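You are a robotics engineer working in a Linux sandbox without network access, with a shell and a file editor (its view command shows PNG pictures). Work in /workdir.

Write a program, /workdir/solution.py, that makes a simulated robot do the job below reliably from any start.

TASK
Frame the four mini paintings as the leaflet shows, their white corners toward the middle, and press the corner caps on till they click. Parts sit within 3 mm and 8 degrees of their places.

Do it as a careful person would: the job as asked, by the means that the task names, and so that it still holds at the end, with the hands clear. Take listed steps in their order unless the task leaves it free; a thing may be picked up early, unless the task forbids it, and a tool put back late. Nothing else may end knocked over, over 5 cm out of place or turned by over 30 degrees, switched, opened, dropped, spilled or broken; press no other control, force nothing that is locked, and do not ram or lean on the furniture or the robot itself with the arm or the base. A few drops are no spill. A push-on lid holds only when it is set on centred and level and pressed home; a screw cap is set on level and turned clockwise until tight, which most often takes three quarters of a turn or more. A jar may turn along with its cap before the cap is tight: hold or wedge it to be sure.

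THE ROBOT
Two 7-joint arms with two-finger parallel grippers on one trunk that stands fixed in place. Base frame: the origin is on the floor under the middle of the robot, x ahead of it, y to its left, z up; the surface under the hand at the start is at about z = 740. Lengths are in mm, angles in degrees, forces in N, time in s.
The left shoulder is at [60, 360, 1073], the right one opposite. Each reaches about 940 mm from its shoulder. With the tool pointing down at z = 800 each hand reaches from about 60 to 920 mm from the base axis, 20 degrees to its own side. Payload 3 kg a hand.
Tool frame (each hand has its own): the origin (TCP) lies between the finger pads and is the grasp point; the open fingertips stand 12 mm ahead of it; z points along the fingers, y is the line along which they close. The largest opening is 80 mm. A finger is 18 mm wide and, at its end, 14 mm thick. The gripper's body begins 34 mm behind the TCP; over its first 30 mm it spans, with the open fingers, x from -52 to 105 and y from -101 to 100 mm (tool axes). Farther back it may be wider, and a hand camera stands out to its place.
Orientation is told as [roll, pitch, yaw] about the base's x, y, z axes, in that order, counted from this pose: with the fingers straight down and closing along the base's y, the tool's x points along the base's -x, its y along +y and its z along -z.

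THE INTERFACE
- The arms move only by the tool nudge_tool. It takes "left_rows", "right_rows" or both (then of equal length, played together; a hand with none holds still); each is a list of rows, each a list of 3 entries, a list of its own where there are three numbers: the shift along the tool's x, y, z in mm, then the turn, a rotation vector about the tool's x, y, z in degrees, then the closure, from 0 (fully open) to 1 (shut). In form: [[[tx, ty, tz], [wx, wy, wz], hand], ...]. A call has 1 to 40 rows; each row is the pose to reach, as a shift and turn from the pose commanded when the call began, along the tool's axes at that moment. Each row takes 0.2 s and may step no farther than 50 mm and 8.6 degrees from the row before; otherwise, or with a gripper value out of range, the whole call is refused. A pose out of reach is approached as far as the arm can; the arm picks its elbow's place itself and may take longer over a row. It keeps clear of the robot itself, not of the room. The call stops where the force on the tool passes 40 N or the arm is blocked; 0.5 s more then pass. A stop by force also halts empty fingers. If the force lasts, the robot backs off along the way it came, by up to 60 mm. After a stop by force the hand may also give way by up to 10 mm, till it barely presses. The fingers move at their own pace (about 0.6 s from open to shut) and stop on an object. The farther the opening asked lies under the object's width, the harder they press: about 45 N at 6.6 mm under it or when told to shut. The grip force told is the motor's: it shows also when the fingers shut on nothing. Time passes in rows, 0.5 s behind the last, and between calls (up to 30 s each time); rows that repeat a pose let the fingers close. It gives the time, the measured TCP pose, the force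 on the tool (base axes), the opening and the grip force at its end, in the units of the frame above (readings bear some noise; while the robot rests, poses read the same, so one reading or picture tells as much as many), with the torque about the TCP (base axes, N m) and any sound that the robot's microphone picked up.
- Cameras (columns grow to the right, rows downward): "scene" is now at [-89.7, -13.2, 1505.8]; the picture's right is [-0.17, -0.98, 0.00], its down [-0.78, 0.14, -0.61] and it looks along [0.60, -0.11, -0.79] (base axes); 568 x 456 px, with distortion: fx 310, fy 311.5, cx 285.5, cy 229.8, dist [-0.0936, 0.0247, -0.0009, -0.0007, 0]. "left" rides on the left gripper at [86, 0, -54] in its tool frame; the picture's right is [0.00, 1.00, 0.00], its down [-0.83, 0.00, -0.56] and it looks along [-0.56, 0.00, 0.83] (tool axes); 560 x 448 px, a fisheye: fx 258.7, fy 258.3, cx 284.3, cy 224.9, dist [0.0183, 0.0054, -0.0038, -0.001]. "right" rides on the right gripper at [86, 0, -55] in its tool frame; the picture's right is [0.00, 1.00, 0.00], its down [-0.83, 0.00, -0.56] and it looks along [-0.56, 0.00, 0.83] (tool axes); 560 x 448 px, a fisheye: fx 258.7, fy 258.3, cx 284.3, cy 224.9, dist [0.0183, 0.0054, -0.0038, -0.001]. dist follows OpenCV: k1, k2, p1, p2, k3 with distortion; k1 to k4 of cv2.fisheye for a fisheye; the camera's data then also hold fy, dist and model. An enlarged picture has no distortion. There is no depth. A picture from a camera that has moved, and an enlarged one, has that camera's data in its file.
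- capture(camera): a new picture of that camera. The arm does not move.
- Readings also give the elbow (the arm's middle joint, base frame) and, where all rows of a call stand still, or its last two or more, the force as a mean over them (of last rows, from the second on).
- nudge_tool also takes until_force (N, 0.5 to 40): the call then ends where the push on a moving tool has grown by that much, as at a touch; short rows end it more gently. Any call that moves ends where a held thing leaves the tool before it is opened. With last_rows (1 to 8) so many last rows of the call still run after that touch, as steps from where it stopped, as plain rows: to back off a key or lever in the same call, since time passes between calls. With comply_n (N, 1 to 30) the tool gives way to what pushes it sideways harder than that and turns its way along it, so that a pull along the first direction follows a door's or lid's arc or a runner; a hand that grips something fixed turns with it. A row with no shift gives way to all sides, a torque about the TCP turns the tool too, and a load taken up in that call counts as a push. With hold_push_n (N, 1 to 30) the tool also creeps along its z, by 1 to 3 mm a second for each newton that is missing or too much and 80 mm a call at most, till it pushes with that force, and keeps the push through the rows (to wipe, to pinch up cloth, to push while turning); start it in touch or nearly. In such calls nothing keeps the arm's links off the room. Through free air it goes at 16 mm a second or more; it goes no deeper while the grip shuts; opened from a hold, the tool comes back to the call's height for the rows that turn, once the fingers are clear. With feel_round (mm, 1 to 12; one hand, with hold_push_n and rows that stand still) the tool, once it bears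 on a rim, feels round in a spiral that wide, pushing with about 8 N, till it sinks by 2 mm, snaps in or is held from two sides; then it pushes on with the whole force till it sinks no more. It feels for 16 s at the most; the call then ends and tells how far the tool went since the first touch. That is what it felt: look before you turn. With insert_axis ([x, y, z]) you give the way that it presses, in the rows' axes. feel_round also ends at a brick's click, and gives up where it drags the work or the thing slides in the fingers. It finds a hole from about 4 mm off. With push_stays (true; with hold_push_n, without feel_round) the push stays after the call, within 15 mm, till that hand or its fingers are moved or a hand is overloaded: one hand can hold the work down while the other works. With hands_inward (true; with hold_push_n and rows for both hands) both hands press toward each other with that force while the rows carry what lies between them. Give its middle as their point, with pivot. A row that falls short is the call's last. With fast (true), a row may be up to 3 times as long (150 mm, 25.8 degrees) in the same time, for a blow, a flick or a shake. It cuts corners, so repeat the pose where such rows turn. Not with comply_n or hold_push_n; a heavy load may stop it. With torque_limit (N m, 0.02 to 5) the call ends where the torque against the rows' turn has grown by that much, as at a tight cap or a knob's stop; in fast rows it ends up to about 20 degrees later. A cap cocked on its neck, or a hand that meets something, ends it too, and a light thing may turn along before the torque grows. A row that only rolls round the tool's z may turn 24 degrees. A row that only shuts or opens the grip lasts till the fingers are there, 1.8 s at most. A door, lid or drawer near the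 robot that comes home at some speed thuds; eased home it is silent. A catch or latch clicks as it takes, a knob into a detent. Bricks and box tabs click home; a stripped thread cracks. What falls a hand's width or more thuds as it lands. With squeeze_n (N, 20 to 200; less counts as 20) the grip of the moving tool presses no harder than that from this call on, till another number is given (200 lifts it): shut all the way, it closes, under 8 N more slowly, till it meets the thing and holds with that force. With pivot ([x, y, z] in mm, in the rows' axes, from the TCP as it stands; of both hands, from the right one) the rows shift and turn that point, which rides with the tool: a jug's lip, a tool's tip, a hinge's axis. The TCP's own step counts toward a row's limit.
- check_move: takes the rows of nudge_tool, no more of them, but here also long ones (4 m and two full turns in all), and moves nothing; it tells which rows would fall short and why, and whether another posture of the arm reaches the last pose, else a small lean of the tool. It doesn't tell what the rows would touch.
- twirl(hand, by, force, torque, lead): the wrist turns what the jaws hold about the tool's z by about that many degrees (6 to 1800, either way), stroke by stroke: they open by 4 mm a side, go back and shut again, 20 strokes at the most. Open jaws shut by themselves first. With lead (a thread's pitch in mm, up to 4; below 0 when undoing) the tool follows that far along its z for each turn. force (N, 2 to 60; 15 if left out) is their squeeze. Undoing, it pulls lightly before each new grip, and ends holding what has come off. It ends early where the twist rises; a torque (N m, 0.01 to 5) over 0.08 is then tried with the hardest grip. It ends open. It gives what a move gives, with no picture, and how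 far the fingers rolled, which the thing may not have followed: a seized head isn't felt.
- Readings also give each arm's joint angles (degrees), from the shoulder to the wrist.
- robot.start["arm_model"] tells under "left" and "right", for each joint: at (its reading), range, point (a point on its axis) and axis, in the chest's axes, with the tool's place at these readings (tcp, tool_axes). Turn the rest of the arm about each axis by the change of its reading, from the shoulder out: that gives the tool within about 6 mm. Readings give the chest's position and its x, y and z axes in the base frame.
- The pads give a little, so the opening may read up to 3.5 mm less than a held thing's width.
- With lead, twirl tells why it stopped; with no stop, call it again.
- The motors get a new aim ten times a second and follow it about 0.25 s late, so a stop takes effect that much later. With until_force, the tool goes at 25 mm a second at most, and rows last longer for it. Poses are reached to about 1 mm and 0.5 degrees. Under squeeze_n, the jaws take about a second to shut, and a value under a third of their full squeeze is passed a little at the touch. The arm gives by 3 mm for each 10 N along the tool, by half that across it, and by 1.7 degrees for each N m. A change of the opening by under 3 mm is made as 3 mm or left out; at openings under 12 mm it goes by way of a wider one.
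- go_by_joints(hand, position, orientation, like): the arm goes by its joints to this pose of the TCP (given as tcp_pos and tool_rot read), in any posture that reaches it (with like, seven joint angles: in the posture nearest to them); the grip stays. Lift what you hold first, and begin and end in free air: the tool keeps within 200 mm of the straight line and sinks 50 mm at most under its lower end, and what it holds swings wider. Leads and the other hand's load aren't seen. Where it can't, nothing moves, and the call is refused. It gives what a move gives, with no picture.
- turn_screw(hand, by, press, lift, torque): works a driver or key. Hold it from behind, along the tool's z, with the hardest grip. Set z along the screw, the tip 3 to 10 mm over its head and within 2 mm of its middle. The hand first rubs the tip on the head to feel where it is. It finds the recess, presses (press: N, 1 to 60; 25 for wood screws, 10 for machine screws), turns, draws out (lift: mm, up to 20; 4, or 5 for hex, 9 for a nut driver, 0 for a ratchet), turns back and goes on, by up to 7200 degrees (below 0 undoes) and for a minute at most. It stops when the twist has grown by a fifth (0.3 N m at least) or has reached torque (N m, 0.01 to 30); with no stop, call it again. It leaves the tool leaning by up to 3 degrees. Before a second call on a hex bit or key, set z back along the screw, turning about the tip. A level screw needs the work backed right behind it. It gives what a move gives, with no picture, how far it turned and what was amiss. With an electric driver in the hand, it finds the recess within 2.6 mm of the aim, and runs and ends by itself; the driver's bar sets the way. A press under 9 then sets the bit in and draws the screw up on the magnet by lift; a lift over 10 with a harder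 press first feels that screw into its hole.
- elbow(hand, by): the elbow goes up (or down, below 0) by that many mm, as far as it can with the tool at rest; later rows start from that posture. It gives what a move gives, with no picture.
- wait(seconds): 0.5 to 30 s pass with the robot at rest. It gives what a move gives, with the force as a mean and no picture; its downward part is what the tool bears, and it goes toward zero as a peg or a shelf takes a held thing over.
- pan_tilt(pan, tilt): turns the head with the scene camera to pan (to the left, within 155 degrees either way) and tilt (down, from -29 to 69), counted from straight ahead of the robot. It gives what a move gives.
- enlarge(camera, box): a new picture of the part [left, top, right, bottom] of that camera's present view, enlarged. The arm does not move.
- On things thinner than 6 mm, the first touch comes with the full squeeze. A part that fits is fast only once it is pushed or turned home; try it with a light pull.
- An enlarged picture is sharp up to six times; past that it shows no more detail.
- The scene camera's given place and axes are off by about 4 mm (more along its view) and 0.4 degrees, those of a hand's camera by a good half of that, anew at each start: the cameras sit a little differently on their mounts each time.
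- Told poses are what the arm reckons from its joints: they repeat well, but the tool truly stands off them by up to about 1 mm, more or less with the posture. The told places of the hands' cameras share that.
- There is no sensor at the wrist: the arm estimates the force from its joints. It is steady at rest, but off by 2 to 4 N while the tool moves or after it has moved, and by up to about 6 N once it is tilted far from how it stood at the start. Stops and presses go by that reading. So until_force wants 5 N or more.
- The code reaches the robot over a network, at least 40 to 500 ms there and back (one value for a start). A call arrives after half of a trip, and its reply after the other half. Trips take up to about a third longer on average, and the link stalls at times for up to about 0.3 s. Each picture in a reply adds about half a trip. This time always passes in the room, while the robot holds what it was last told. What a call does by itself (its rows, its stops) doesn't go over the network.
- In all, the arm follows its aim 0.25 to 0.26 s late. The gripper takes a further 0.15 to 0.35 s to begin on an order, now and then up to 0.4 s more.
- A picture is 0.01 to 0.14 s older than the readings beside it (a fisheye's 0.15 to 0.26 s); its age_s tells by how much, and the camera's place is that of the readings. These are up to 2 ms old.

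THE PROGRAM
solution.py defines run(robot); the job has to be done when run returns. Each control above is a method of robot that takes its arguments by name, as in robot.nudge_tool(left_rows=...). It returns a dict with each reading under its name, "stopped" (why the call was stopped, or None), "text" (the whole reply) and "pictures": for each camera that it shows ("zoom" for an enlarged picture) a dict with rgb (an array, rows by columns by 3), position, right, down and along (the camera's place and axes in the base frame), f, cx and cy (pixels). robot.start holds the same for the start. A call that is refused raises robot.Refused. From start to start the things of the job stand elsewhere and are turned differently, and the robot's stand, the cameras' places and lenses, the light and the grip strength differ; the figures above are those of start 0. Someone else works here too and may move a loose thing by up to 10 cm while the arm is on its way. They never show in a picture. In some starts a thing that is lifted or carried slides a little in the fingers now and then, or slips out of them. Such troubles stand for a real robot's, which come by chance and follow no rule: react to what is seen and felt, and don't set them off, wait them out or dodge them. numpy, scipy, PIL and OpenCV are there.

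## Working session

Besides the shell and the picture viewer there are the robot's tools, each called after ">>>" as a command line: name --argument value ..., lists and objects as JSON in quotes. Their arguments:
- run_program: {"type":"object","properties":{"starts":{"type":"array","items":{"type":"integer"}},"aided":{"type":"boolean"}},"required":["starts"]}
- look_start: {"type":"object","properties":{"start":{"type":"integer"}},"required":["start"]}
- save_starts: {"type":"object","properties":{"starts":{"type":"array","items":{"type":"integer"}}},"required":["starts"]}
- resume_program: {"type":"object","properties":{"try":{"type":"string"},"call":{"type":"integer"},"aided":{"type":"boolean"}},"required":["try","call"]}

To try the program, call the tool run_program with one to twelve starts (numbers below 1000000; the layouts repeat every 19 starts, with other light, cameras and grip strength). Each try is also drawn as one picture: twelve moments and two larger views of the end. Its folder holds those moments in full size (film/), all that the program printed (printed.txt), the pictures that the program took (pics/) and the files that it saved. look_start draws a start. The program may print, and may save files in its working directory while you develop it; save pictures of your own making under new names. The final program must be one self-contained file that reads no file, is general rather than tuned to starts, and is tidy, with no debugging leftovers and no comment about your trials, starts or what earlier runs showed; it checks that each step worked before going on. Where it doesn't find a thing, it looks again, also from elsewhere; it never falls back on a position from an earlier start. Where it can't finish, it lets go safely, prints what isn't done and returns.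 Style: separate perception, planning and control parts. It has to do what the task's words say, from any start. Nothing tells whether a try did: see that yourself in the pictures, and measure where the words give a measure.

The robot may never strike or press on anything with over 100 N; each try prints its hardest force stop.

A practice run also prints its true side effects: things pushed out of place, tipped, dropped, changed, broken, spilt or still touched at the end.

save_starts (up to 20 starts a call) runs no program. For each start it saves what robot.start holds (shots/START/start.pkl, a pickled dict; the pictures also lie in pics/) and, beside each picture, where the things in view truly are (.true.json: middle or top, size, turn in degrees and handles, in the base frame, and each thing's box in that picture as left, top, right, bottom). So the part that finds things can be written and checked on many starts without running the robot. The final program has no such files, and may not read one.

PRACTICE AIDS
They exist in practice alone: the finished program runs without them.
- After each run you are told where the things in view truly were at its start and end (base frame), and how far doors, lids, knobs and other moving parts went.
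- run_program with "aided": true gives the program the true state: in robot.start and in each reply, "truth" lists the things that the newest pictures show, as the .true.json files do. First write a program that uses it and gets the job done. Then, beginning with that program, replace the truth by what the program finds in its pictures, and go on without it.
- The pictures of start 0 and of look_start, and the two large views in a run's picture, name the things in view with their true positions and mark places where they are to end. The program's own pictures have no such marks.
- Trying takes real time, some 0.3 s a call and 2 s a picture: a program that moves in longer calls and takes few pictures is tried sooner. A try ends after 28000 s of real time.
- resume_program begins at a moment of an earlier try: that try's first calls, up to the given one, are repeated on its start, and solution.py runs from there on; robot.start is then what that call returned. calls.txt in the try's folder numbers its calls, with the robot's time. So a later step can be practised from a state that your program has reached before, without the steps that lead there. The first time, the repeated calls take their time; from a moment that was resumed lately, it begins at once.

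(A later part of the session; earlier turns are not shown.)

>>> run_program --starts '[3,8,14,10]' --aided true

```text
start 3: the program ran to its end; ended at 802 s after 610 calls; force stops 2, the hardest at 40 N; side effects: none; picture: runs/009_start3/film.png
truly, at the start (base frame, mm): spacer block middle [342.0, 48.0, 768.0], turned -153.0 degrees; teal mini painting middle [498.0, -257.0, 766.0], turned 150.0 degrees; spacer block middle [385.0, -344.0, 768.0], turned -170.0 degrees; pink mini painting middle [612.0, 107.0, 766.0], turned -143.0 degrees; spacer block middle [317.0, 129.0, 764.0], turned -60.0 degrees; blue mini painting middle [600.0, -270.0, 766.0], turned -90.0 degrees; spacer block middle [588.0, -430.0, 768.0], turned -173.0 degrees; gold mini painting middle [485.0, 107.0, 766.0], turned 93.0 degrees; long rail middle [485.0, 190.0, 770.0], turned 0.0 degrees; short rail middle [588.0, -348.0, 770.0], turned 174.0 degrees; long rail middle [406.0, 301.0, 752.0], turned 174.0 degrees; short rail middle [390.0, -421.0, 770.0], turned 13.0 degrees; corner cap middle [305.0, -316.0, 747.0], turned 65.0 degrees; corner cap middle [426.0, -216.0, 765.0], turned -170.0 degrees; corner cap middle [688.0, -8.0, 747.0], turned -78.0 degrees; corner cap middle [641.0, -159.0, 765.0], turned 149.0 degrees
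truly, at the end (base frame, mm): teal mini painting middle [534.0, -37.0, 783.0], turned -88.0 degrees; pink mini painting middle [534.0, -123.0, 783.0], turned -91.0 degrees; blue mini painting middle [466.0, -124.0, 783.0], turned -90.0 degrees; gold mini painting middle [466.0, -36.0, 783.0], turned -88.0 degrees; long rail middle [415.0, -80.0, 779.0], turned -90.0 degrees; short rail middle [500.0, -184.0, 779.0], turned 180.0 degrees; long rail middle [585.0, -81.0, 779.0], turned 90.0 degrees; short rail middle [500.0, 24.0, 779.0], turned 0.0 degrees; corner cap middle [584.0, -184.0, 798.0], turned -144.0 degrees; corner cap middle [416.0, -184.0, 798.0], turned -170.0 degrees; corner cap middle [416.0, 24.0, 798.0], turned 25.0 degrees; corner cap middle [584.0, 24.0, 798.0], turned -179.0 degrees; red long-sleeved shirt middle [462.0, 574.0, 765.0], its own corners (two of the hem, then the upper outer ends) [[514.0, 490.0, 743.0], [468.0, 695.0, 742.0], [443.0, 619.0, 743.0], [484.0, 544.0, 748.0]], the middle of its top edge [383.0, 591.0, 747.0], 16% lying open; folded teal painting shirt middle [730.0, 566.0, 771.0], turned -89.0 degrees
placed 16 setbacks 6 clock 802.1

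start 8: the program ran to its end; ended at 473 s after 415 calls; force stops 0; side effects: none; picture: runs/009_start8/film.png
truly, at the start (base frame, mm): spacer block middle [360.0, 277.0, 768.0], turned 104.0 degrees; teal mini painting middle [465.0, -120.0, 766.0], turned 90.0 degrees; spacer block middle [388.0, -120.0, 768.0], turned -94.0 degrees; pink mini painting middle [557.0, 244.0, 766.0], turned 89.0 degrees; spacer block middle [280.0, 257.0, 768.0], turned 117.0 degrees; blue mini painting middle [550.0, -120.0, 766.0], turned -90.0 degrees; spacer block middle [320.0, -120.0, 768.0], turned -85.0 degrees; gold mini painting middle [465.0, 260.0, 766.0], turned -90.0 degrees; long rail middle [435.0, 340.0, 770.0], turned 0.0 degrees; short rail middle [418.0, -306.0, 749.0], turned -178.0 degrees; long rail middle [509.0, 447.0, 767.0], turned -40.0 degrees; short rail middle [440.0, -225.0, 770.0], turned -164.0 degrees; corner cap middle [603.0, 171.0, 747.0], turned 88.0 degrees; corner cap middle [319.0, 86.0, 765.0], turned -9.0 degrees; corner cap middle [307.0, 190.0, 765.0], turned 16.0 degrees; corner cap middle [290.0, -207.0, 765.0], turned 77.0 degrees
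truly, at the end (base frame, mm): teal mini painting middle [484.0, 114.0, 783.0], turned -91.0 degrees; pink mini painting middle [486.0, 25.0, 783.0], turned -90.0 degrees; blue mini painting middle [416.0, 25.0, 783.0], turned -90.0 degrees; gold mini painting middle [417.0, 113.0, 783.0], turned -89.0 degrees; long rail middle [366.0, 70.0, 779.0], turned -90.0 degrees; short rail middle [418.0, -306.0, 749.0], turned -178.0 degrees; long rail middle [535.0, 70.0, 779.0], turned -90.0 degrees; short rail middle [451.0, -35.0, 779.0], turned -180.0 degrees; corner cap middle [603.0, 171.0, 747.0], turned 88.0 degrees; corner cap middle [319.0, 86.0, 765.0], turned -9.0 degrees; corner cap middle [307.0, 190.0, 765.0], turned 16.0 degrees; corner cap middle [290.0, -207.0, 765.0], turned 77.0 degrees; red long-sleeved shirt middle [411.0, 724.0, 765.0], its own corners (two of the hem, then the upper outer ends) [[463.0, 640.0, 743.0], [418.0, 845.0, 742.0], [393.0, 769.0, 743.0], [434.0, 694.0, 748.0]], the middle of its top edge [333.0, 741.0, 747.0], 16% lying open; folded teal painting shirt middle [680.0, 716.0, 771.0], turned -89.0 degrees; folded teal painting shirt middle [690.0, 720.0, 750.0], turned -91.0 degrees
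Not finished: a short rail cannot be taken. Not fitted: 1 x short rail, 4 x cap.
placed 11 setbacks 15 clock 473.0

start 14: the program ran to its end; ended at 942 s after 687 calls; force stops 0; side effects: none; picture: runs/009_start14/film.png
truly, at the start (base frame, mm): spacer block middle [378.0, 314.0, 768.0], turned 59.0 degrees; teal mini painting middle [351.0, -258.0, 760.0], turned -167.0 degrees; spacer block middle [373.0, -73.0, 768.0], turned 91.0 degrees; pink mini painting middle [550.0, 310.0, 766.0], turned 90.0 degrees; spacer block middle [281.0, 253.0, 768.0], turned 149.0 degrees; blue mini painting middle [550.0, -70.0, 766.0], turned -90.0 degrees; spacer block middle [298.0, -146.0, 768.0], turned 141.0 degrees; gold mini painting middle [465.0, 310.0, 766.0], turned -90.0 degrees; long rail middle [435.0, 390.0, 770.0], turned 0.0 degrees; short rail middle [435.0, -150.0, 770.0], turned 0.0 degrees; long rail middle [435.0, 445.0, 770.0], turned 0.0 degrees; short rail middle [510.0, -250.0, 767.0], turned -146.0 degrees; corner cap middle [278.0, 322.0, 765.0], turned -8.0 degrees; corner cap middle [614.0, 144.0, 747.0], turned 67.0 degrees; corner cap middle [256.0, -79.0, 747.0], turned -86.0 degrees; corner cap middle [255.0, 111.0, 747.0], turned -10.0 degrees
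truly, at the end (base frame, mm): spacer block middle [484.0, 164.0, 777.0], turned 91.0 degrees; teal mini painting middle [484.0, 164.0, 783.0], turned -89.0 degrees; pink mini painting middle [484.0, 76.0, 783.0], turned -90.0 degrees; spacer block middle [416.0, 164.0, 777.0], turned 88.0 degrees; blue mini painting middle [416.0, 77.0, 783.0], turned -90.0 degrees; spacer block middle [484.0, 76.0, 777.0], turned 90.0 degrees; gold mini painting middle [416.0, 164.0, 783.0], turned -92.0 degrees; long rail middle [534.0, 120.0, 779.0], turned -90.0 degrees; short rail middle [450.0, 16.0, 779.0], turned 0.0 degrees; long rail middle [365.0, 120.0, 779.0], turned -90.0 degrees; short rail middle [450.0, 225.0, 779.0], turned 180.0 degrees; corner cap middle [534.0, 17.0, 798.0], turned -129.0 degrees; corner cap middle [534.0, 225.0, 798.0], turned -101.0 degrees; corner cap middle [366.0, 17.0, 798.0], turned 161.0 degrees; red long-sleeved shirt middle [412.0, 774.0, 765.0], its own corners (two of the hem, then the upper outer ends) [[464.0, 690.0, 743.0], [419.0, 895.0, 742.0], [394.0, 819.0, 743.0], [434.0, 744.0, 748.0]], the middle of its top edge [333.0, 790.0, 747.0], 16% lying open; folded teal painting shirt middle [680.0, 765.0, 771.0], turned -89.0 degrees
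placed 16 setbacks 7 clock 941.5

start 10: the program ran to its end; ended at 588 s after 498 calls; force stops 0; side effects: none; picture: runs/009_start10/film.png
truly, at the start (base frame, mm): spacer block middle [297.0, 233.0, 756.0], turned 94.0 degrees; teal mini painting middle [447.0, -213.0, 766.0], turned -75.0 degrees; spacer block middle [410.0, -402.0, 762.0], turned -97.0 degrees; pink mini painting middle [627.0, 166.0, 766.0], turned 69.0 degrees; spacer block middle [368.0, 133.0, 768.0], turned -117.0 degrees; blue mini painting middle [600.0, -220.0, 766.0], turned -90.0 degrees; spacer block middle [340.0, -249.0, 768.0], turned -73.0 degrees; gold mini painting middle [463.0, 140.0, 766.0], turned 67.0 degrees; long rail middle [485.0, 240.0, 770.0], turned 0.0 degrees; short rail middle [485.0, -300.0, 770.0], turned 0.0 degrees; long rail middle [500.0, 356.0, 749.0], turned 176.0 degrees; short rail middle [574.0, -401.0, 767.0], turned -41.0 degrees; corner cap middle [352.0, -181.0, 765.0], turned 92.0 degrees; corner cap middle [334.0, -24.0, 765.0], turned 62.0 degrees; corner cap middle [317.0, 35.0, 747.0], turned -88.0 degrees; corner cap middle [374.0, -148.0, 765.0], turned 157.0 degrees
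truly, at the end (base frame, mm): spacer block middle [534.0, 14.0, 777.0], turned 88.0 degrees; teal mini painting middle [533.0, 15.0, 783.0], turned -92.0 degrees; pink mini painting middle [533.0, -75.0, 783.0], turned -90.0 degrees; spacer block middle [466.0, 14.0, 777.0], turned -88.0 degrees; blue mini painting middle [465.0, -75.0, 783.0], turned -91.0 degrees; gold mini painting middle [466.0, 15.0, 783.0], turned -88.0 degrees; long rail middle [415.0, -31.0, 779.0], turned -90.0 degrees; short rail middle [499.0, -135.0, 779.0], turned 0.0 degrees; long rail middle [584.0, -30.0, 779.0], turned 90.0 degrees; short rail middle [501.0, 75.0, 779.0], turned 0.0 degrees; corner cap middle [583.0, -134.0, 798.0], turned 92.0 degrees; corner cap middle [416.0, 74.0, 798.0], turned 62.0 degrees; corner cap middle [584.0, 74.0, 798.0], turned 36.0 degrees; corner cap middle [415.0, -134.0, 798.0], turned 157.0 degrees; red long-sleeved shirt middle [462.0, 624.0, 765.0], its own corners (two of the hem, then the upper outer ends) [[513.0, 540.0, 743.0], [468.0, 745.0, 742.0], [443.0, 669.0, 743.0], [484.0, 594.0, 748.0]], the middle of its top edge [383.0, 641.0, 747.0], 16% lying open; folded teal painting shirt middle [730.0, 616.0, 771.0], turned -89.0 degrees
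placed 16 setbacks 0 clock 588.0
```

```bash
cd /workdir; ls; wc -l src/*.py
```

```text
all_truth.txt
build.sh
data
dev
pics
runs
shots
solution.py
src
src_v1
start0
v
   188 src/a_geometry.py
    85 src/c_robot.py
   272 src/d_picture.py
   178 src/e_kit.py
   460 src/f_find.py
   413 src/g_plan.py
   162 src/h_control.py
   426 src/i_job.py
  2184 total
```

```bash
cd /workdir; grep -v "^ *[0-9.]* #[0-9]*       " runs/009_start8/log.txt | cut -c1-220 | head -230
```

```text
   0.0 #0 SURVEY (300,)
  29.2 #36   found gold painting 0.73 [ 15.  190.    8.3] y-90 t0 | true gold mini painting d[-0.1  0.3 -1.1] y-90.0 t0
  29.2 #36   found pink painting 0.71 [107.4 174.1   8.2] y89 t0 | true pink mini painting d[ 0.3  0.5 -1.2] y89.0 t0
  29.2 #36   found blue painting 0.66 [ 100.1 -190.5    8.8] y-90 t0 | true blue mini painting d[ 0.7 -0.  -0.6] y-90.0 t0
  29.2 #36   found teal painting 0.63 [  14.9 -190.7    8.7] y90 t0 | true teal mini painting d[ 0.5 -0.4 -0.7] y90.0 t0
  29.2 #36   found short rail 0.67 [ -32.3 -376.4   -9. ] y1 t90 | true short rail d[ 0.6 -0.2 -1.4] y-178.0 t90
  29.2 #36   found short rail 0.61 [ -10.7 -295.4   13. ] y16 t0 | true short rail d[ 0.1 -0.2 -0.4] y-164.0 t0
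  29.2 #36   found long rail 0.59 [-15.1 270.1  13.1] y0 t0 | true long rail d[-0.4  0.4 -0.3] y0.0 t0
  29.2 #36   found long rail 0.48 [ 59.3 376.6  10.5] y140 t11 | true long rail d[-0.1 -0.   0.2] y-40.0 t11
  29.2 #36   found spacer 0.79 [-90.3 207.1  10.5] y104 t0 | true spacer block d[-0.5  0.2 -0.8] y104.0 t0
  29.2 #36   found spacer 0.72 [ -62.4 -190.3   10.6] y86 t0 | true spacer block d[ 0.2 -0.2 -0.8] y-94.0 t0
  29.2 #36   found spacer 0.71 [-130.2 -190.4   10.2] y95 t0 | true spacer block d[ 0.4 -0.3 -1.2] y-85.0 t0
  29.2 #36   found spacer 0.71 [-170.3  187.1   10.7] y117 t0 | true spacer block d[-0.4  0.1 -0.7] y117.0 t0
  29.2 #36   found cap 0.48 [-160.3 -277.5    6.8] y0 t0 | true corner cap d[ 0.5 -0.5 -1.6] y77.0 t0
  29.2 #36   found cap 0.46 [-130.9   15.4    6.8] y0 t0 | true corner cap d[ 0.3 -0.6 -1.6] y-9.0 t0
  29.2 #36   found cap 0.46 [-143.2  120.2    6.8] y0 t0 | true corner cap d[-0.2  0.2 -1.6] y16.0 t0
  29.2 #36   found cap 0.37 [158.4  98.4 -11.3] y0 t0 | true corner cap d[ 5.5 -2.  -1.6] y88.0 t87
  29.2 #36 board [450.2  70.3 756.6] 0.11 mounts [array([-1. , -2.3,  1.1]), array([ 0.9,  0.7, -1.8])]
  29.2 #36 FETCH cap [158.4  98.4 -11.3] y0 t0
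  29.2 #36   first r c11.4 p-10 r0 w15/78 g[-1.6  0.   9.1] down [-140.   -64.     7.4] y0 t5
  63.7 #39   anchor [ 0.9 -0.4  1.2]
  63.7 #40   examine 0.34 [154.5 101.4 -11.5] y6 t90 moved [-3.9  3.  -0.3] d0040_ex.jpg | true corner cap d[ 2.6  0.3 -0.7] y88.0 t87
  65.2 #41 SEARCH NEAR
  65.2 #42   anchor [-0.4 -0.3  0.7]
  65.2 #42   found cap 0.38 [143.9  97.1   6.8] y-0 t0 | true corner cap d[-8.3 -4.3 18.3] y88.0 t87
  65.2 #42 SETBACK the part is not where it was ['assemble', 'advance', 'fetch', 'inspect']
  66.2 #43 FETCH spacer [-90.3 207.1  10.5] y104 t0
  66.2 #43   first r c1.2 p0 r0 w52/72 g[ 0.  7. 11.] fit [-34.  44.  19.] y90 t0
  69.5 #46   anchor [0.4 0.8 0.1]
  69.5 #47   examine 0.81 [-89.6 207.5   9.8] y104 t0 moved [ 0.7  0.4 -0.7] d0047_ex.jpg | true spacer block d[1.6 0.9 0.4] y104.0 t0
  69.5 #47   first r c0.6 p-0 r0 w52/64 g[ 0.  7. 11.] fit [-34.  44.  19.] y90 t0
  71.6 #50   examine 0.77 [-89.6 207.6  10. ] y104 t0 moved [-0.1  0.1  0.2] d0050_ex.jpg | true spacer block d[1.5 0.9 0.6] y104.0 t0
  71.6 #50   first r c0.5 p-0 r0 w52/64 g[ 0.  0. 11.] fit [-34.  44.  19.] y90 t0
  79.4 #55   next r c0.2 p-0 r0 w52/52 g[ 0.   0.6 11.4] fit [-34.  44.  19.] y90 t0
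  81.9 #59   grip 0.86 slid [ 0.8 -0.  -0.5] [-0.1 -0.9  0.2] | true spacer block d[1.7 0.4 0.9] y90.0 t0
  81.9 #59   sight board [-0.4  0.2  0.9] target [-0.4  0.  -0.1] sup 0.63 d0059_sight.jpg
  87.1 #63   sink True [ 0.9 -0.1  0.1]
  90.1 #66   seated 0.94 [1.1 0.1 0. ] [ 0.  -0.5 -0.3] d0066_seat.jpg | true spacer block d[1.8 0.5 0.5] y90.0 t0
  90.1 #66 PLACED spacer [-34.  44.  19.] y-90 t0
  90.1 #66 FETCH spacer [ -62.4 -190.3   10.6] y86 t0
  90.1 #66   first r c1.1 p-0 r0 w52/72 g[ 0.  0. 11.] fit [-34. -44.  19.] y90 t0
  93.2 #69   anchor [ 0.3 -0.6 -1.3]
  93.2 #70   examine 0.84 [ -61.7 -189.4   10. ] y86 t0 moved [ 0.7  1.  -0.6] d0070_ex.jpg | true spacer block d[1.9 0.4 0.1] y-94.0 t0
  93.2 #70   first r c0.4 p-0 r0 w52/72 g[ 0.  0. 11.] fit [-34. -44.  19.] y90 t0
  94.8 #73   examine 0.80 [ -61.7 -189.6    9.9] y86 t0 moved [ 0.  -0.2 -0. ] d0073_ex.jpg | true spacer block d[1.9 0.2 0.1] y-94.0 t0
  94.8 #73   first r c0.4 p-0 r0 w52/72 g[ 0.  0. 11.] fit [-34. -44.  19.] y90 t0
 101.3 #77   next r c0.2 p-1 r0 w52/52 g[ 0.  -0.2 10.9] fit [-34. -44.  19.] y90 t0
 103.8 #81   grip 0.84 slid [ 0.5 -0.   0. ] [-0.1 -0.5  0. ] | true spacer block d[1.7 0.8 1. ] y-90.0 t1
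 103.8 #81   sight board [-0.2  0.4 -0.6] target [-0.2  0.5 -0.7] sup 0.54 d0081_sight.jpg
 109.1 #85   sink True [ 0.5 -0.4  1.2]
 112.1 #88   seated 0.94 [ 0.8 -0.2  1. ] [-0.1 -1.2 -0.1] d0088_seat.jpg | true spacer block d[1.9 0.1 0.4] y-90.0 t0
 112.1 #88 PLACED spacer [-34. -44.  19.] y-90 t0
 112.1 #88 FETCH spacer [-130.2 -190.4   10.2] y95 t0
 112.1 #88   first r c1.4 p10 r0 w52/72 g[ 0.  -1.4  8. ] fit [ 34. -44.  19.] y90 t0
 115.3 #91   anchor [0.4 0.3 0.7]
 115.3 #92   examine 0.83 [-129.5 -189.9    9.5] y95 t0 moved [ 0.7  0.4 -0.7] d0092_ex.jpg | true spacer block d[ 1.9  0.7 -0.2] y-85.0 t0
 115.3 #92   first r c0.6 p10 r0 w52/72 g[ 0.  -1.4  8. ] fit [ 34. -44.  19.] y90 t0
 117.0 #95   examine 0.77 [-129.2 -190.1    8.8] y95 t1 moved [ 0.3 -0.1 -0.7] d0095_ex.jpg | true spacer block d[ 2.2  0.5 -0.9] y-85.0 t0
 117.0 #95   first r c0.6 p9 r0 w52/72 g[ 0.  -1.4  8. ] fit [ 34. -44.  19.] y90 t0
 125.8 #101   next r c0.5 p9 r0 w52/52 g[ 0.  -1.3  8.2] fit [ 34. -44.  19.] y90 t0
 128.7 #105   grip 0.82 slid [ 0.9 -0.1 -0.6] [-0.2 -0.1  0.1] | true spacer block d[ 1.1 -0.   0. ] y-90.0 t1
 128.7 #105   sight board [ 0.5  0.  -1. ] target [ 0.5  0.2 -0.5] sup 0.64 d0105_sight.jpg
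 145.9 #110   sink True [-0.4 -1.4  0.3]
 148.9 #113   seated 0.94 [ 0.3 -1.1  0.5] [ 0.3 -0.9  0.1] d0113_seat.jpg | true spacer block d[2.1 0.8 0.3] y-90.0 t0
 148.9 #113 PLACED spacer [ 34. -44.  19.] y-90 t0
 148.9 #113 FETCH spacer [-170.3  187.1   10.7] y117 t0
 148.9 #113   first r c1.6 p-10 r0 w32/52 g[-1.4  0.   8. ] fit [34. 44. 19.] y90 t0
 154.6 #116   anchor [-0.6  0.6  1.8]
 154.6 #117   examine 0.77 [-171.4  188.1    9.1] y117 t0 moved [-1.1  0.9 -1.5] d0117_ex.jpg | true spacer block d[-0.3  2.2  0.2] y117.0 t0
 154.6 #117   first r c0.8 p-10 r0 w32/52 g[-10.7   0.    8. ] fit [34. 44. 19.] y90 t0
 156.2 #120   examine 0.70 [-171.4  188.4    8.7] y117 t0 moved [-0.1  0.3 -0.4] d0120_ex.jpg | true spacer block d[-0.4  2.5 -0.2] y117.0 t0
 156.2 #120   first r c0.8 p-10 r0 w32/52 g[-10.7   0.    8. ] fit [34. 44. 19.] y90 t0
 163.8 #125   next r c0.5 p-11 r0 w32/32 g[-10.8   0.    8.6] fit [34. 44. 19.] y90 t0
 166.3 #129   grip 0.73 slid [ 0.8 -0.1 -1. ] [ 0.   0.2 -0.1] | true spacer block d[0.7 0.8 0.7] y90.0 t1
 166.3 #129   sight board [-0.6  0.2 -1. ] target [-0.6  0.3 -1. ] sup 0.63 d0129_sight.jpg
 177.8 #134   sink True [-0.6 -1.3  0.8]
 180.8 #137   seated 0.93 [-0.6 -0.8  0.7] [-0.1  0.  -1.1] d0137_seat.jpg | true spacer block d[1.  1.8 0.8] y89.0 t0
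 180.8 #137 PLACED spacer [34. 44. 19.] y-90 t0
 180.8 #137 FETCH gold painting [ 15.  190.    8.3] y-90 t0
 180.8 #137   first r c0.9 p-0 r0 w50/70 g[0. 0. 6.] fit [-34.  44.  25.] y-90 t0
 184.1 #140   anchor [-0.2 -0.5 -0.4]
 184.1 #141   examine 0.74 [ 14.9 190.6   8.8] y-90 t0 moved [-0.1  0.7  0.5] d0141_ex.jpg | true gold mini painting d[0.  1.6 0.6] y-90.0 t0
 184.1 #141   first r c0.2 p-0 r0 w50/70 g[0. 0. 6.] fit [-34.  44.  25.] y-90 t0
 185.6 #144   examine 0.62 [ 15.2 191.2   7.3] y-90 t0 moved [ 0.3  0.5 -1.5] d0144_ex.jpg | true gold mini painting d[ 0.4  2.2 -0.9] y-90.0 t0
 185.6 #144   first r c0.3 p-0 r0 w50/70 g[0. 0. 9.] fit [-34.  44.  25.] y-90 t0
 192.1 #148   next r c0.2 p-0 r0 w50/50 g[0.5 0.  9.2] fit [-34.  44.  25.] y-90 t0
 194.4 #152   grip 0.71 slid [ 0.2 -0.1 -1.4] [-0.  -0.5 -0.1] | true gold mini painting d[ 0.9  2.1 -0.1] y-90.0 t0
 194.4 #152   sight board [ 0.6  0.4 -0.1] target [ 0.4  0.1 -0.1] sup 0.63 d0152_sight.jpg
 199.6 #156   sink True [-0.1  0.6  0.8]
 202.6 #159   seated 0.83 [-0.6 -0.8  0.7] [ 0.7 -0.  -0.3] d0159_seat.jpg | true gold mini painting d[0.1 1.2 0.4] y-90.0 t0
 202.6 #159 PLACED gold painting [-34.  44.  25.] y-90 t0
 202.6 #159 FETCH pink painting [107.4 174.1   8.2] y89 t0
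 202.6 #159   first l c2.4 p10 r0 w70/80 g[  0.  -10.2   9. ] fit [ 34. -44.  25.] y-90 t0
 211.4 #164   anchor [-1.6 -0.8 -0.4]
 211.4 #165   examine 0.82 [108.  173.9   7.9] y89 t0 moved [ 0.6 -0.2 -0.3] d0165_ex.jpg | true pink mini painting d[ 0.4  0.5 -0.9] y89.0 t0
 211.4 #165   first l c1.2 p10 r0 w70/80 g[  0.  -10.2   9. ] fit [ 34. -44.  25.] y-90 t0
 212.9 #168   examine 0.85 [108.2 174.    7.4] y89 t1 moved [ 0.2  0.1 -0.4] d0168_ex.jpg | true pink mini painting d[ 0.6  0.6 -1.3] y89.0 t0
 212.9 #168   first l c1.2 p10 r0 w70/80 g[  0.  -10.2   9. ] fit [ 34. -44.  25.] y-90 t0
 219.6 #172   next l c1.0 p9 r0 w70/70 g[  0.  -10.9   8.8] fit [ 34. -44.  25.] y-90 t0
 225.8 #176   grip 0.83 slid [ 0.4 -0.2 -0.9] [ 0.  -0.2 -0. ] | true pink mini painting d[-0.8  0.3 -1. ] y-90.0 t0
 225.8 #176   sight board [-0.5 -0.1 -0.2] target [-0.5 -0.5 -0.7] sup 0.76 d0176_sight.jpg
 228.8 #178   sink True [-0.2  0.1  0.8]
 231.6 #181   seated 0.91 [-0.2 -0.1  0.7] [-0.3  0.   0.2] d0181_seat.jpg | true pink mini painting d[-0.3 -0.  -0.8] y-90.0 t0
 231.6 #181 PLACED pink painting [ 34. -44.  25.] y-90 t0
 231.6 #181 FETCH teal painting [  14.9 -190.7    8.7] y89 t0
 231.6 #181   first l c1.9 p-0 r0 w70/80 g[ 0. -0.  6.] fit [34. 44. 25.] y-90 t0
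 235.6 #184     elbow {'hand': 'left', 'by': 200}
 235.6 #185   anchor [-0.2 -0.5  0.1]
 235.6 #186   examine 0.77 [  14.8 -189.3    7.3] y90 t0 moved [-0.   1.4 -1.4] d0186_ex.jpg | true teal mini painting d[-1.7  0.6 -1.6] y90.0 t0
 235.6 #186   first l c1.3 p0 r0 w70/80 g[ 0. -0.  9.] fit [34. 44. 25.] y-90 t0
 237.1 #189   examine 0.76 [  15.1 -189.5    7.9] y90 t1 moved [ 0.2 -0.2  0.6] d0189_ex.jpg | true teal mini painting d[-1.5  0.4 -1. ] y90.0 t0
 237.1 #189   first l c1.2 p1 r0 w70/80 g[ 0. -0.  6.] fit [34. 44. 25.] y-90 t0
 243.4 #193   next l c1.1 p1 r0 w70/70 g[ 0.  -0.3  6.5] fit [34. 44. 25.] y-90 t0
 250.1 #197   grip 0.85 slid [-0.2 -0.  -0.7] [-0.1 -0.5  0.1] | true teal mini painting d[ 1.6  0.2 -0.8] y-90.0 t1
 250.1 #197   sight board [ 0.6  0.  -0.5] target [ 0.7 -0.3 -0.2] sup 0.73 d0197_sight.jpg
 255.3 #201   sink True [ 0.1 -0.8  0.6]
 258.3 #204   seated 0.84 [-0.2  0.5  0. ] [-0.4 -0.5 -0.2] d0204_seat.jpg | true teal mini painting d[ 1.3  0.1 -1. ] y-90.0 t0
 258.3 #204 PLACED teal painting [34. 44. 25.] y-90 t0
 258.3 #204 FETCH blue painting [ 100.1 -190.5    8.8] y-90 t0
 258.3 #204   first l c1.5 p-0 r0 w50/70 g[-0.  0.  6.] fit [-34. -44.  25.] y-90 t0
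 262.9 #207   anchor [ 0.4 -0.2  0.5]
 262.9 #208   examine 0.81 [ 100.5 -191.     7.2] y-90 t0 moved [ 0.4 -0.5 -1.6] d0208_ex.jpg | true blue mini painting d[-0.2 -1.4 -1.6] y-90.0 t0
 262.9 #208   first l c0.7 p-0 r0 w50/70 g[-0.  0.  9.] fit [-34. -44.  25.] y-90 t0
 264.5 #211   examine 0.79 [ 100.4 -190.8    7.2] y-90 t1 moved [-0.   0.2 -0. ] d0211_ex.jpg | true blue mini painting d[-0.2 -1.2 -1.6] y-90.0 t0
 264.5 #211   first l c0.7 p-1 r0 w50/70 g[-0.  0.  9.] fit [-34. -44.  25.] y-90 t0
 272.5 #217   next l c0.6 p-1 r0 w50/50 g[0.1 0.  9.2] fit [-34. -44.  25.] y-90 t0
 275.2 #221   grip 0.80 slid [ 0.2 -0.2 -1.3] [-0.1  0.   0.2] | true blue mini painting d[-0.5 -1.3 -1.1] y-90.0 t1
 275.2 #221   sight board [ 0.4 -1.1  0.1] target [ 0.4 -1.1  0.2] sup 0.76 d0221_sight.jpg
 297.8 #226   sink True [-0.1  1.8 -0.4]
 301.3 #228 SETBACK the arm fell short ['advance', 'deliver', 'fit_in', 'rise', 'go']
 302.1 #229 FETCH blue painting [-34.1 -42.4  24.7] y-91 t1
 302.1 #229   first r c2.8 p1 r0 w50/54 g[0. 0. 6.] fit [-34. -44.  25.] y-90 t0
 311.0 #234   anchor [ 1.6  0.4 -0.5]
 311.0 #235   examine 0.71 [-34.1 -41.2  26.7] y-90 t1 moved [0.  1.2 2. ] d0235_ex.jpg | true blue mini painting d[0.5 2.  0.4] y-90.0 t0
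 311.0 #235   first r c1.6 p1 r0 w50/54 g[0. 0. 6.] fit [-34. -44.  25.] y-90 t0
 312.6 #238   examine 0.73 [-34.1 -41.2  26.7] y-90 t0 moved [-0.1 -0.1 -0. ] d0238_ex.jpg | true blue mini painting d[0.4 2.  0.4] y-90.0 t0
 312.6 #238   first r c1.6 p0 r0 w50/54 g[0. 0. 6.] fit [-34. -44.  25.] y-90 t0
 321.2 #244   next r c0.4 p0 r0 w50/50 g[-0.7  0.   5.7] fit [-34. -44.  25.] y-90 t0
 322.3 #248   grip 0.78 slid [ 0.2  0.  -0.2] [-0.2 -0.4  0.2] | true blue mini painting d[0.3 1.  0.2] y-90.0 t0
 322.3 #248   sight board [-0.7  1.9  1.1] target [-0.7  1.7  0.7] sup 0.66 d0248_sight.jpg
 327.5 #252   sink True [1.  0.2 1.3]
 330.5 #255   seated 0.83 [ 0.1  1.2 -0.1] [ 1.6 -0.1  0.1] d0255_seat.jpg | true blue mini painting d[ 1.   2.1 -0.7] y-90.0 t0
 330.5 #255 PLACED blue painting [-34. -44.  25.] y-90 t0
 330.5 #255 FETCH long rail [-15.1 270.1  13.1] y0 t0
 330.5 #255   first l c2.7 p10 r0 w18/38 g[-15.7   0.   10. ] fit [-84.   0.  21.] y-90 t0
 338.4 #260   anchor [-1.2 -1.  -1.3]
 338.4 #261   examine 0.86 [-15.1 270.3  13.1] y-0 t0 moved [-0.1  0.2 -0. ] d0261_ex.jpg | true long rail d[ 0.   0.3 -0.4] y0.0 t0
 338.4 #261   first l c1.3 p10 r0 w18/38 g[-15.7   0.   10. ] fit [-84.   0.  21.] y-90 t0
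 340.0 #264   examine 0.85 [-15.2 270.2  13. ] y-0 t0 moved [-0.  -0.2 -0.1] d0264_ex.jpg | true long rail d[-0.   0.1 -0.4] y0.0 t0
 340.0 #264   first l c1.3 p10 r0 w18/38 g[-15.7   0.   10. ] fit [-84.   0.  21.] y-90 t0
 348.3 #270   next l c1.2 p10 r0 w18/18 g[-16.5   0.    9.9] fit [-84.   0.  21.] y-90 t0
 352.1 #274   grip 0.85 slid [-0.  -0.1  0.1] [ 0.1 -0.2 -0.3] | true long rail d[-0.4 -0.8 -0.9] y-89.0 t0
 352.1 #274   sight board [ 0.3 -0.3  0.6] target [ 0.2 -0.5  0.5] sup 0.78 d0274_sight.jpg
 357.3 #278   sink True [-0.7  0.6  0.3]
 360.7 #280   sinkrail True [-1.5  0.7  0.5]
 363.8 #284   seated 0.79 [-0.9  0.5  0.6] [-0.  -0.1 -0.1] d0284_seat.jpg | true long rail d[ 0.1  0.1 -0.4] y-90.0 t0
 363.8 #284 PLACED long rail [-84.   0.  21.] y-90 t0
 363.8 #284 FETCH long rail [ 59.3 376.6  10.5] y140 t11
 363.8 #284   first l c2.1 p-7 r8 w18/38 g[17.1  0.  10. ] fit [84.  0. 21.] y90 t0
 368.5 #287   anchor [-0.7 -0.6 -0.7]
 368.5 #288   examine 0.86 [ 60.2 377.3   9. ] y141 t11 moved [ 0.9  0.7 -1.5] d0288_ex.jpg | true long rail d[ 0.8 -0.7 -1.5] y-39.0 t11
 368.5 #288   first l c1.2 p-8 r7 w18/38 g[17.1  0.  10. ] fit [84.  0. 21.] y90 t0
 370.1 #291   examine 0.82 [ 60.  377.4   9.9] y141 t10 moved [-0.2  0.1  0.9] d0291_ex.jpg | true long rail d[ 0.7 -0.6 -0.7] y-39.0 t11
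 370.1 #291   first l c1.2 p-8 r7 w18/38 g[17.1  0.  10. ] fit [84.  0. 21.] y90 t0
 378.3 #297   next l c1.1 p-8 r7 w18/18 g[17.1  0.  10.2] fit [84.  0. 21.] y90 t0
 381.6 #301   grip 0.87 slid [-0.1 -0.2 -0.1] [0.2 0.6 0. ] | true long rail d[-0.3 -0.4 -0.3] y-90.0 t2
 381.6 #301   sight board [-0.4  0.3  1.8] target [-0.4  0.4  1.8] sup 0.82 d0301_sight.jpg
 384.8 #303   sink True [ 0.1  0.3 -0.5]
 388.2 #305   sinkrail True [ 2.1  0.  -0.8]
 391.9 #309   seated 0.86 [ 2.  -0.2 -1.1] [-0.3  0.  -0. ] d0309_seat.jpg | true long rail d[-0.  -0.7 -0.8] y-90.0 t0
 391.9 #309 PLACED long rail [84.  0. 21.] y-90 t0
 391.9 #309 FETCH short rail [ -10.7 -295.4   13. ] y16 t0
 391.9 #309   first r c2.3 p-0 r0 w18/38 g[-0.  0. 10.] fit [   0. -104.   21.] y0 t0
 400.2 #314   anchor [ 2.   1.2 -0.5]
 400.2 #315   examine 0.84 [  -9.6 -294.9   13.1] y16 t0 moved [1.1 0.5 0.1] d0315_ex.jpg | true short rail d[1.7 0.6 0.8] y-164.0 t0
 400.2 #315   first r c1.0 p-0 r0 w18/38 g[-0.  0. 10.] fit [   0. -104.   21.] y0 t0
 401.8 #318   examine 0.66 [  -9.8 -295.2   13.2] y16 t0 moved [-0.2 -0.2  0.1] d0318_ex.jpg | true short rail d[1.5 0.4 1. ] y-164.0 t0
 401.8 #318   first r c1.0 p-0 r0 w18/38 g[-0.  0. 10.] fit [   0. -104.   21.] y0 t0
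 407.8 #322   next r c0.9 p-0 r0 w18/18 g[ 0.5  0.  10.2] fit [   0. -104.   21.] y0 t0
 410.3 #326   grip 0.83 slid [ 0.2 -0.   0.5] [-0.  -0.6  0.2] | true short rail d[ 1.4 -0.   0.8] y180.0 t0
 410.3 #326   sight board [ 0.8 -0.3  0.8] target [ 0.4 -0.3  0.8] sup 0.62 d0326_sight.jpg
 415.1 #330   sink True [ 0.2  0.3 -1.1]
 418.5 #332   sinkrail True [ 0.1 -1.3  0.2]
 421.6 #336   seated 0.82 [ 0.7 -0.7  0.8] [ 0.6 -0.   0.2] d0336_seat.jpg | true short rail d[1.2 0.5 1.4] y-180.0 t0
 421.6 #336 PLACED short rail [  -0. -104.   21.] y-0 t0
 421.6 #336 FETCH short rail [ -32.3 -376.4   -9. ] y1 t90
 421.6 #336   first r c11.3 p0 r0 w0/0 g[ 0. 21. -0.] drag [ -32.3 -404.4   -9. ] y1 t90
 425.3 #339   anchor [-0.4 -0.3  1.8]
 425.3 #340   examine 0.90 [ -31.7 -376.3   -9.9] y2 t90 moved [ 0.6  0.1 -0.9] d0340_ex.jpg | true short rail d[ 1.2 -0.2  1.4] y-178.0 t90
 425.3 #340   first NONE
 425.3 #340 SETBACK no good hold ['do', 'assemble', 'advance', 'fetch']
 426.5 #341 FETCH short rail [ -31.7 -376.3   -9.9] y2 t90
 426.5 #341   first NONE
 428.1 #344   anchor [-0.   0.1  1.1]
 428.1 #345   examine 0.88 [ -31.6 -375.9  -11.4] y2 t90 moved [ 0.1  0.4 -1.5] d0345_ex.jpg | true short rail d[1.5 0.2 0.9] y-178.0 t90
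 428.1 #345   first NONE
 428.1 #345 SETBACK no good hold ['do', 'assemble', 'advance', 'fetch']
 430.6 #347 FETCH short rail [ -31.6 -375.9  -11.4] y2 t90
 430.6 #347   first NONE
 431.8 #350   anchor [-0.  -0.4  0.3]
 431.8 #351   examine 0.86 [ -31.9 -375.9  -12.6] y2 t90 moved [-0.4 -0.  -1.2] d0351_ex.jpg | true short rail d[ 1.3 -0.2  0. ] y-178.0 t90
 431.8 #351   first NONE
 431.8 #351 SETBACK no good hold ['do', 'assemble', 'advance', 'fetch']
 434.2 #353 FETCH short rail [ -31.9 -375.9  -12.6] y2 t90
 434.2 #353   first NONE
 435.3 #356   anchor [-0.   0.1  0.2]
 435.3 #357   examine 0.88 [ -31.9 -375.9  -12.7] y2 t90 moved [ 0.  0. -0.] d0357_ex.jpg | true short rail d[ 1.3 -0.1  0.2] y-178.0 t90
 435.3 #357   first NONE
 435.3 #357 SETBACK no good hold ['do', 'assemble', 'advance', 'fetch']
 437.7 #359 FETCH short rail [ -31.9 -375.9  -12.7] y2 t90
 437.7 #359   first NONE
 438.9 #362   anchor [ 0.   0.  -0.1]
 438.9 #363   examine 0.88 [ -32.  -375.8  -12.8] y2 t90 moved [-0.1  0.1 -0.1] d0363_ex.jpg | true short rail d[ 1.2  0.  -0.1] y-178.0 t90
 438.9 #363   first NONE
 438.9 #363 SETBACK no good hold ['do', 'assemble', 'advance', 'fetch']
 441.3 #365 FETCH short rail [ -32.  -375.8  -12.8] y2 t90
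 441.3 #365   first NONE
 442.4 #368   anchor [-0.  -0.1 -0. ]
 442.4 #369   examine 0.87 [ -32.  -375.9  -12.7] y2 t90 moved [ 0.  -0.1  0.1] d0369_ex.jpg | true short rail d[ 1.2 -0.2  0. ] y-178.0 t90
 442.4 #369   first NONE
 442.4 #369 SETBACK no good hold ['do', 'assemble', 'advance', 'fetch']
 444.9 #371 FETCH short rail [ -32.  -375.9  -12.7] y2 t90
 444.9 #371   first NONE
 446.0 #374   anchor [ 0.   0.6 -0.4]
 446.0 #375   examine 0.87 [ -31.3 -376.4  -12.3] y2 t90 moved [ 0.7 -0.5  0.4] d0375_ex.jpg | true short rail d[ 1.4 -0.   0.1] y-178.0 t90
 446.0 #375   first NONE
 446.0 #375 SETBACK no good hold ['do', 'assemble', 'advance', 'fetch']
 448.4 #377 FETCH short rail [ -31.3 -376.4  -12.3] y2 t90
 448.4 #377   first NONE
 449.6 #380   anchor [-0.  -0.3  0.4]
```

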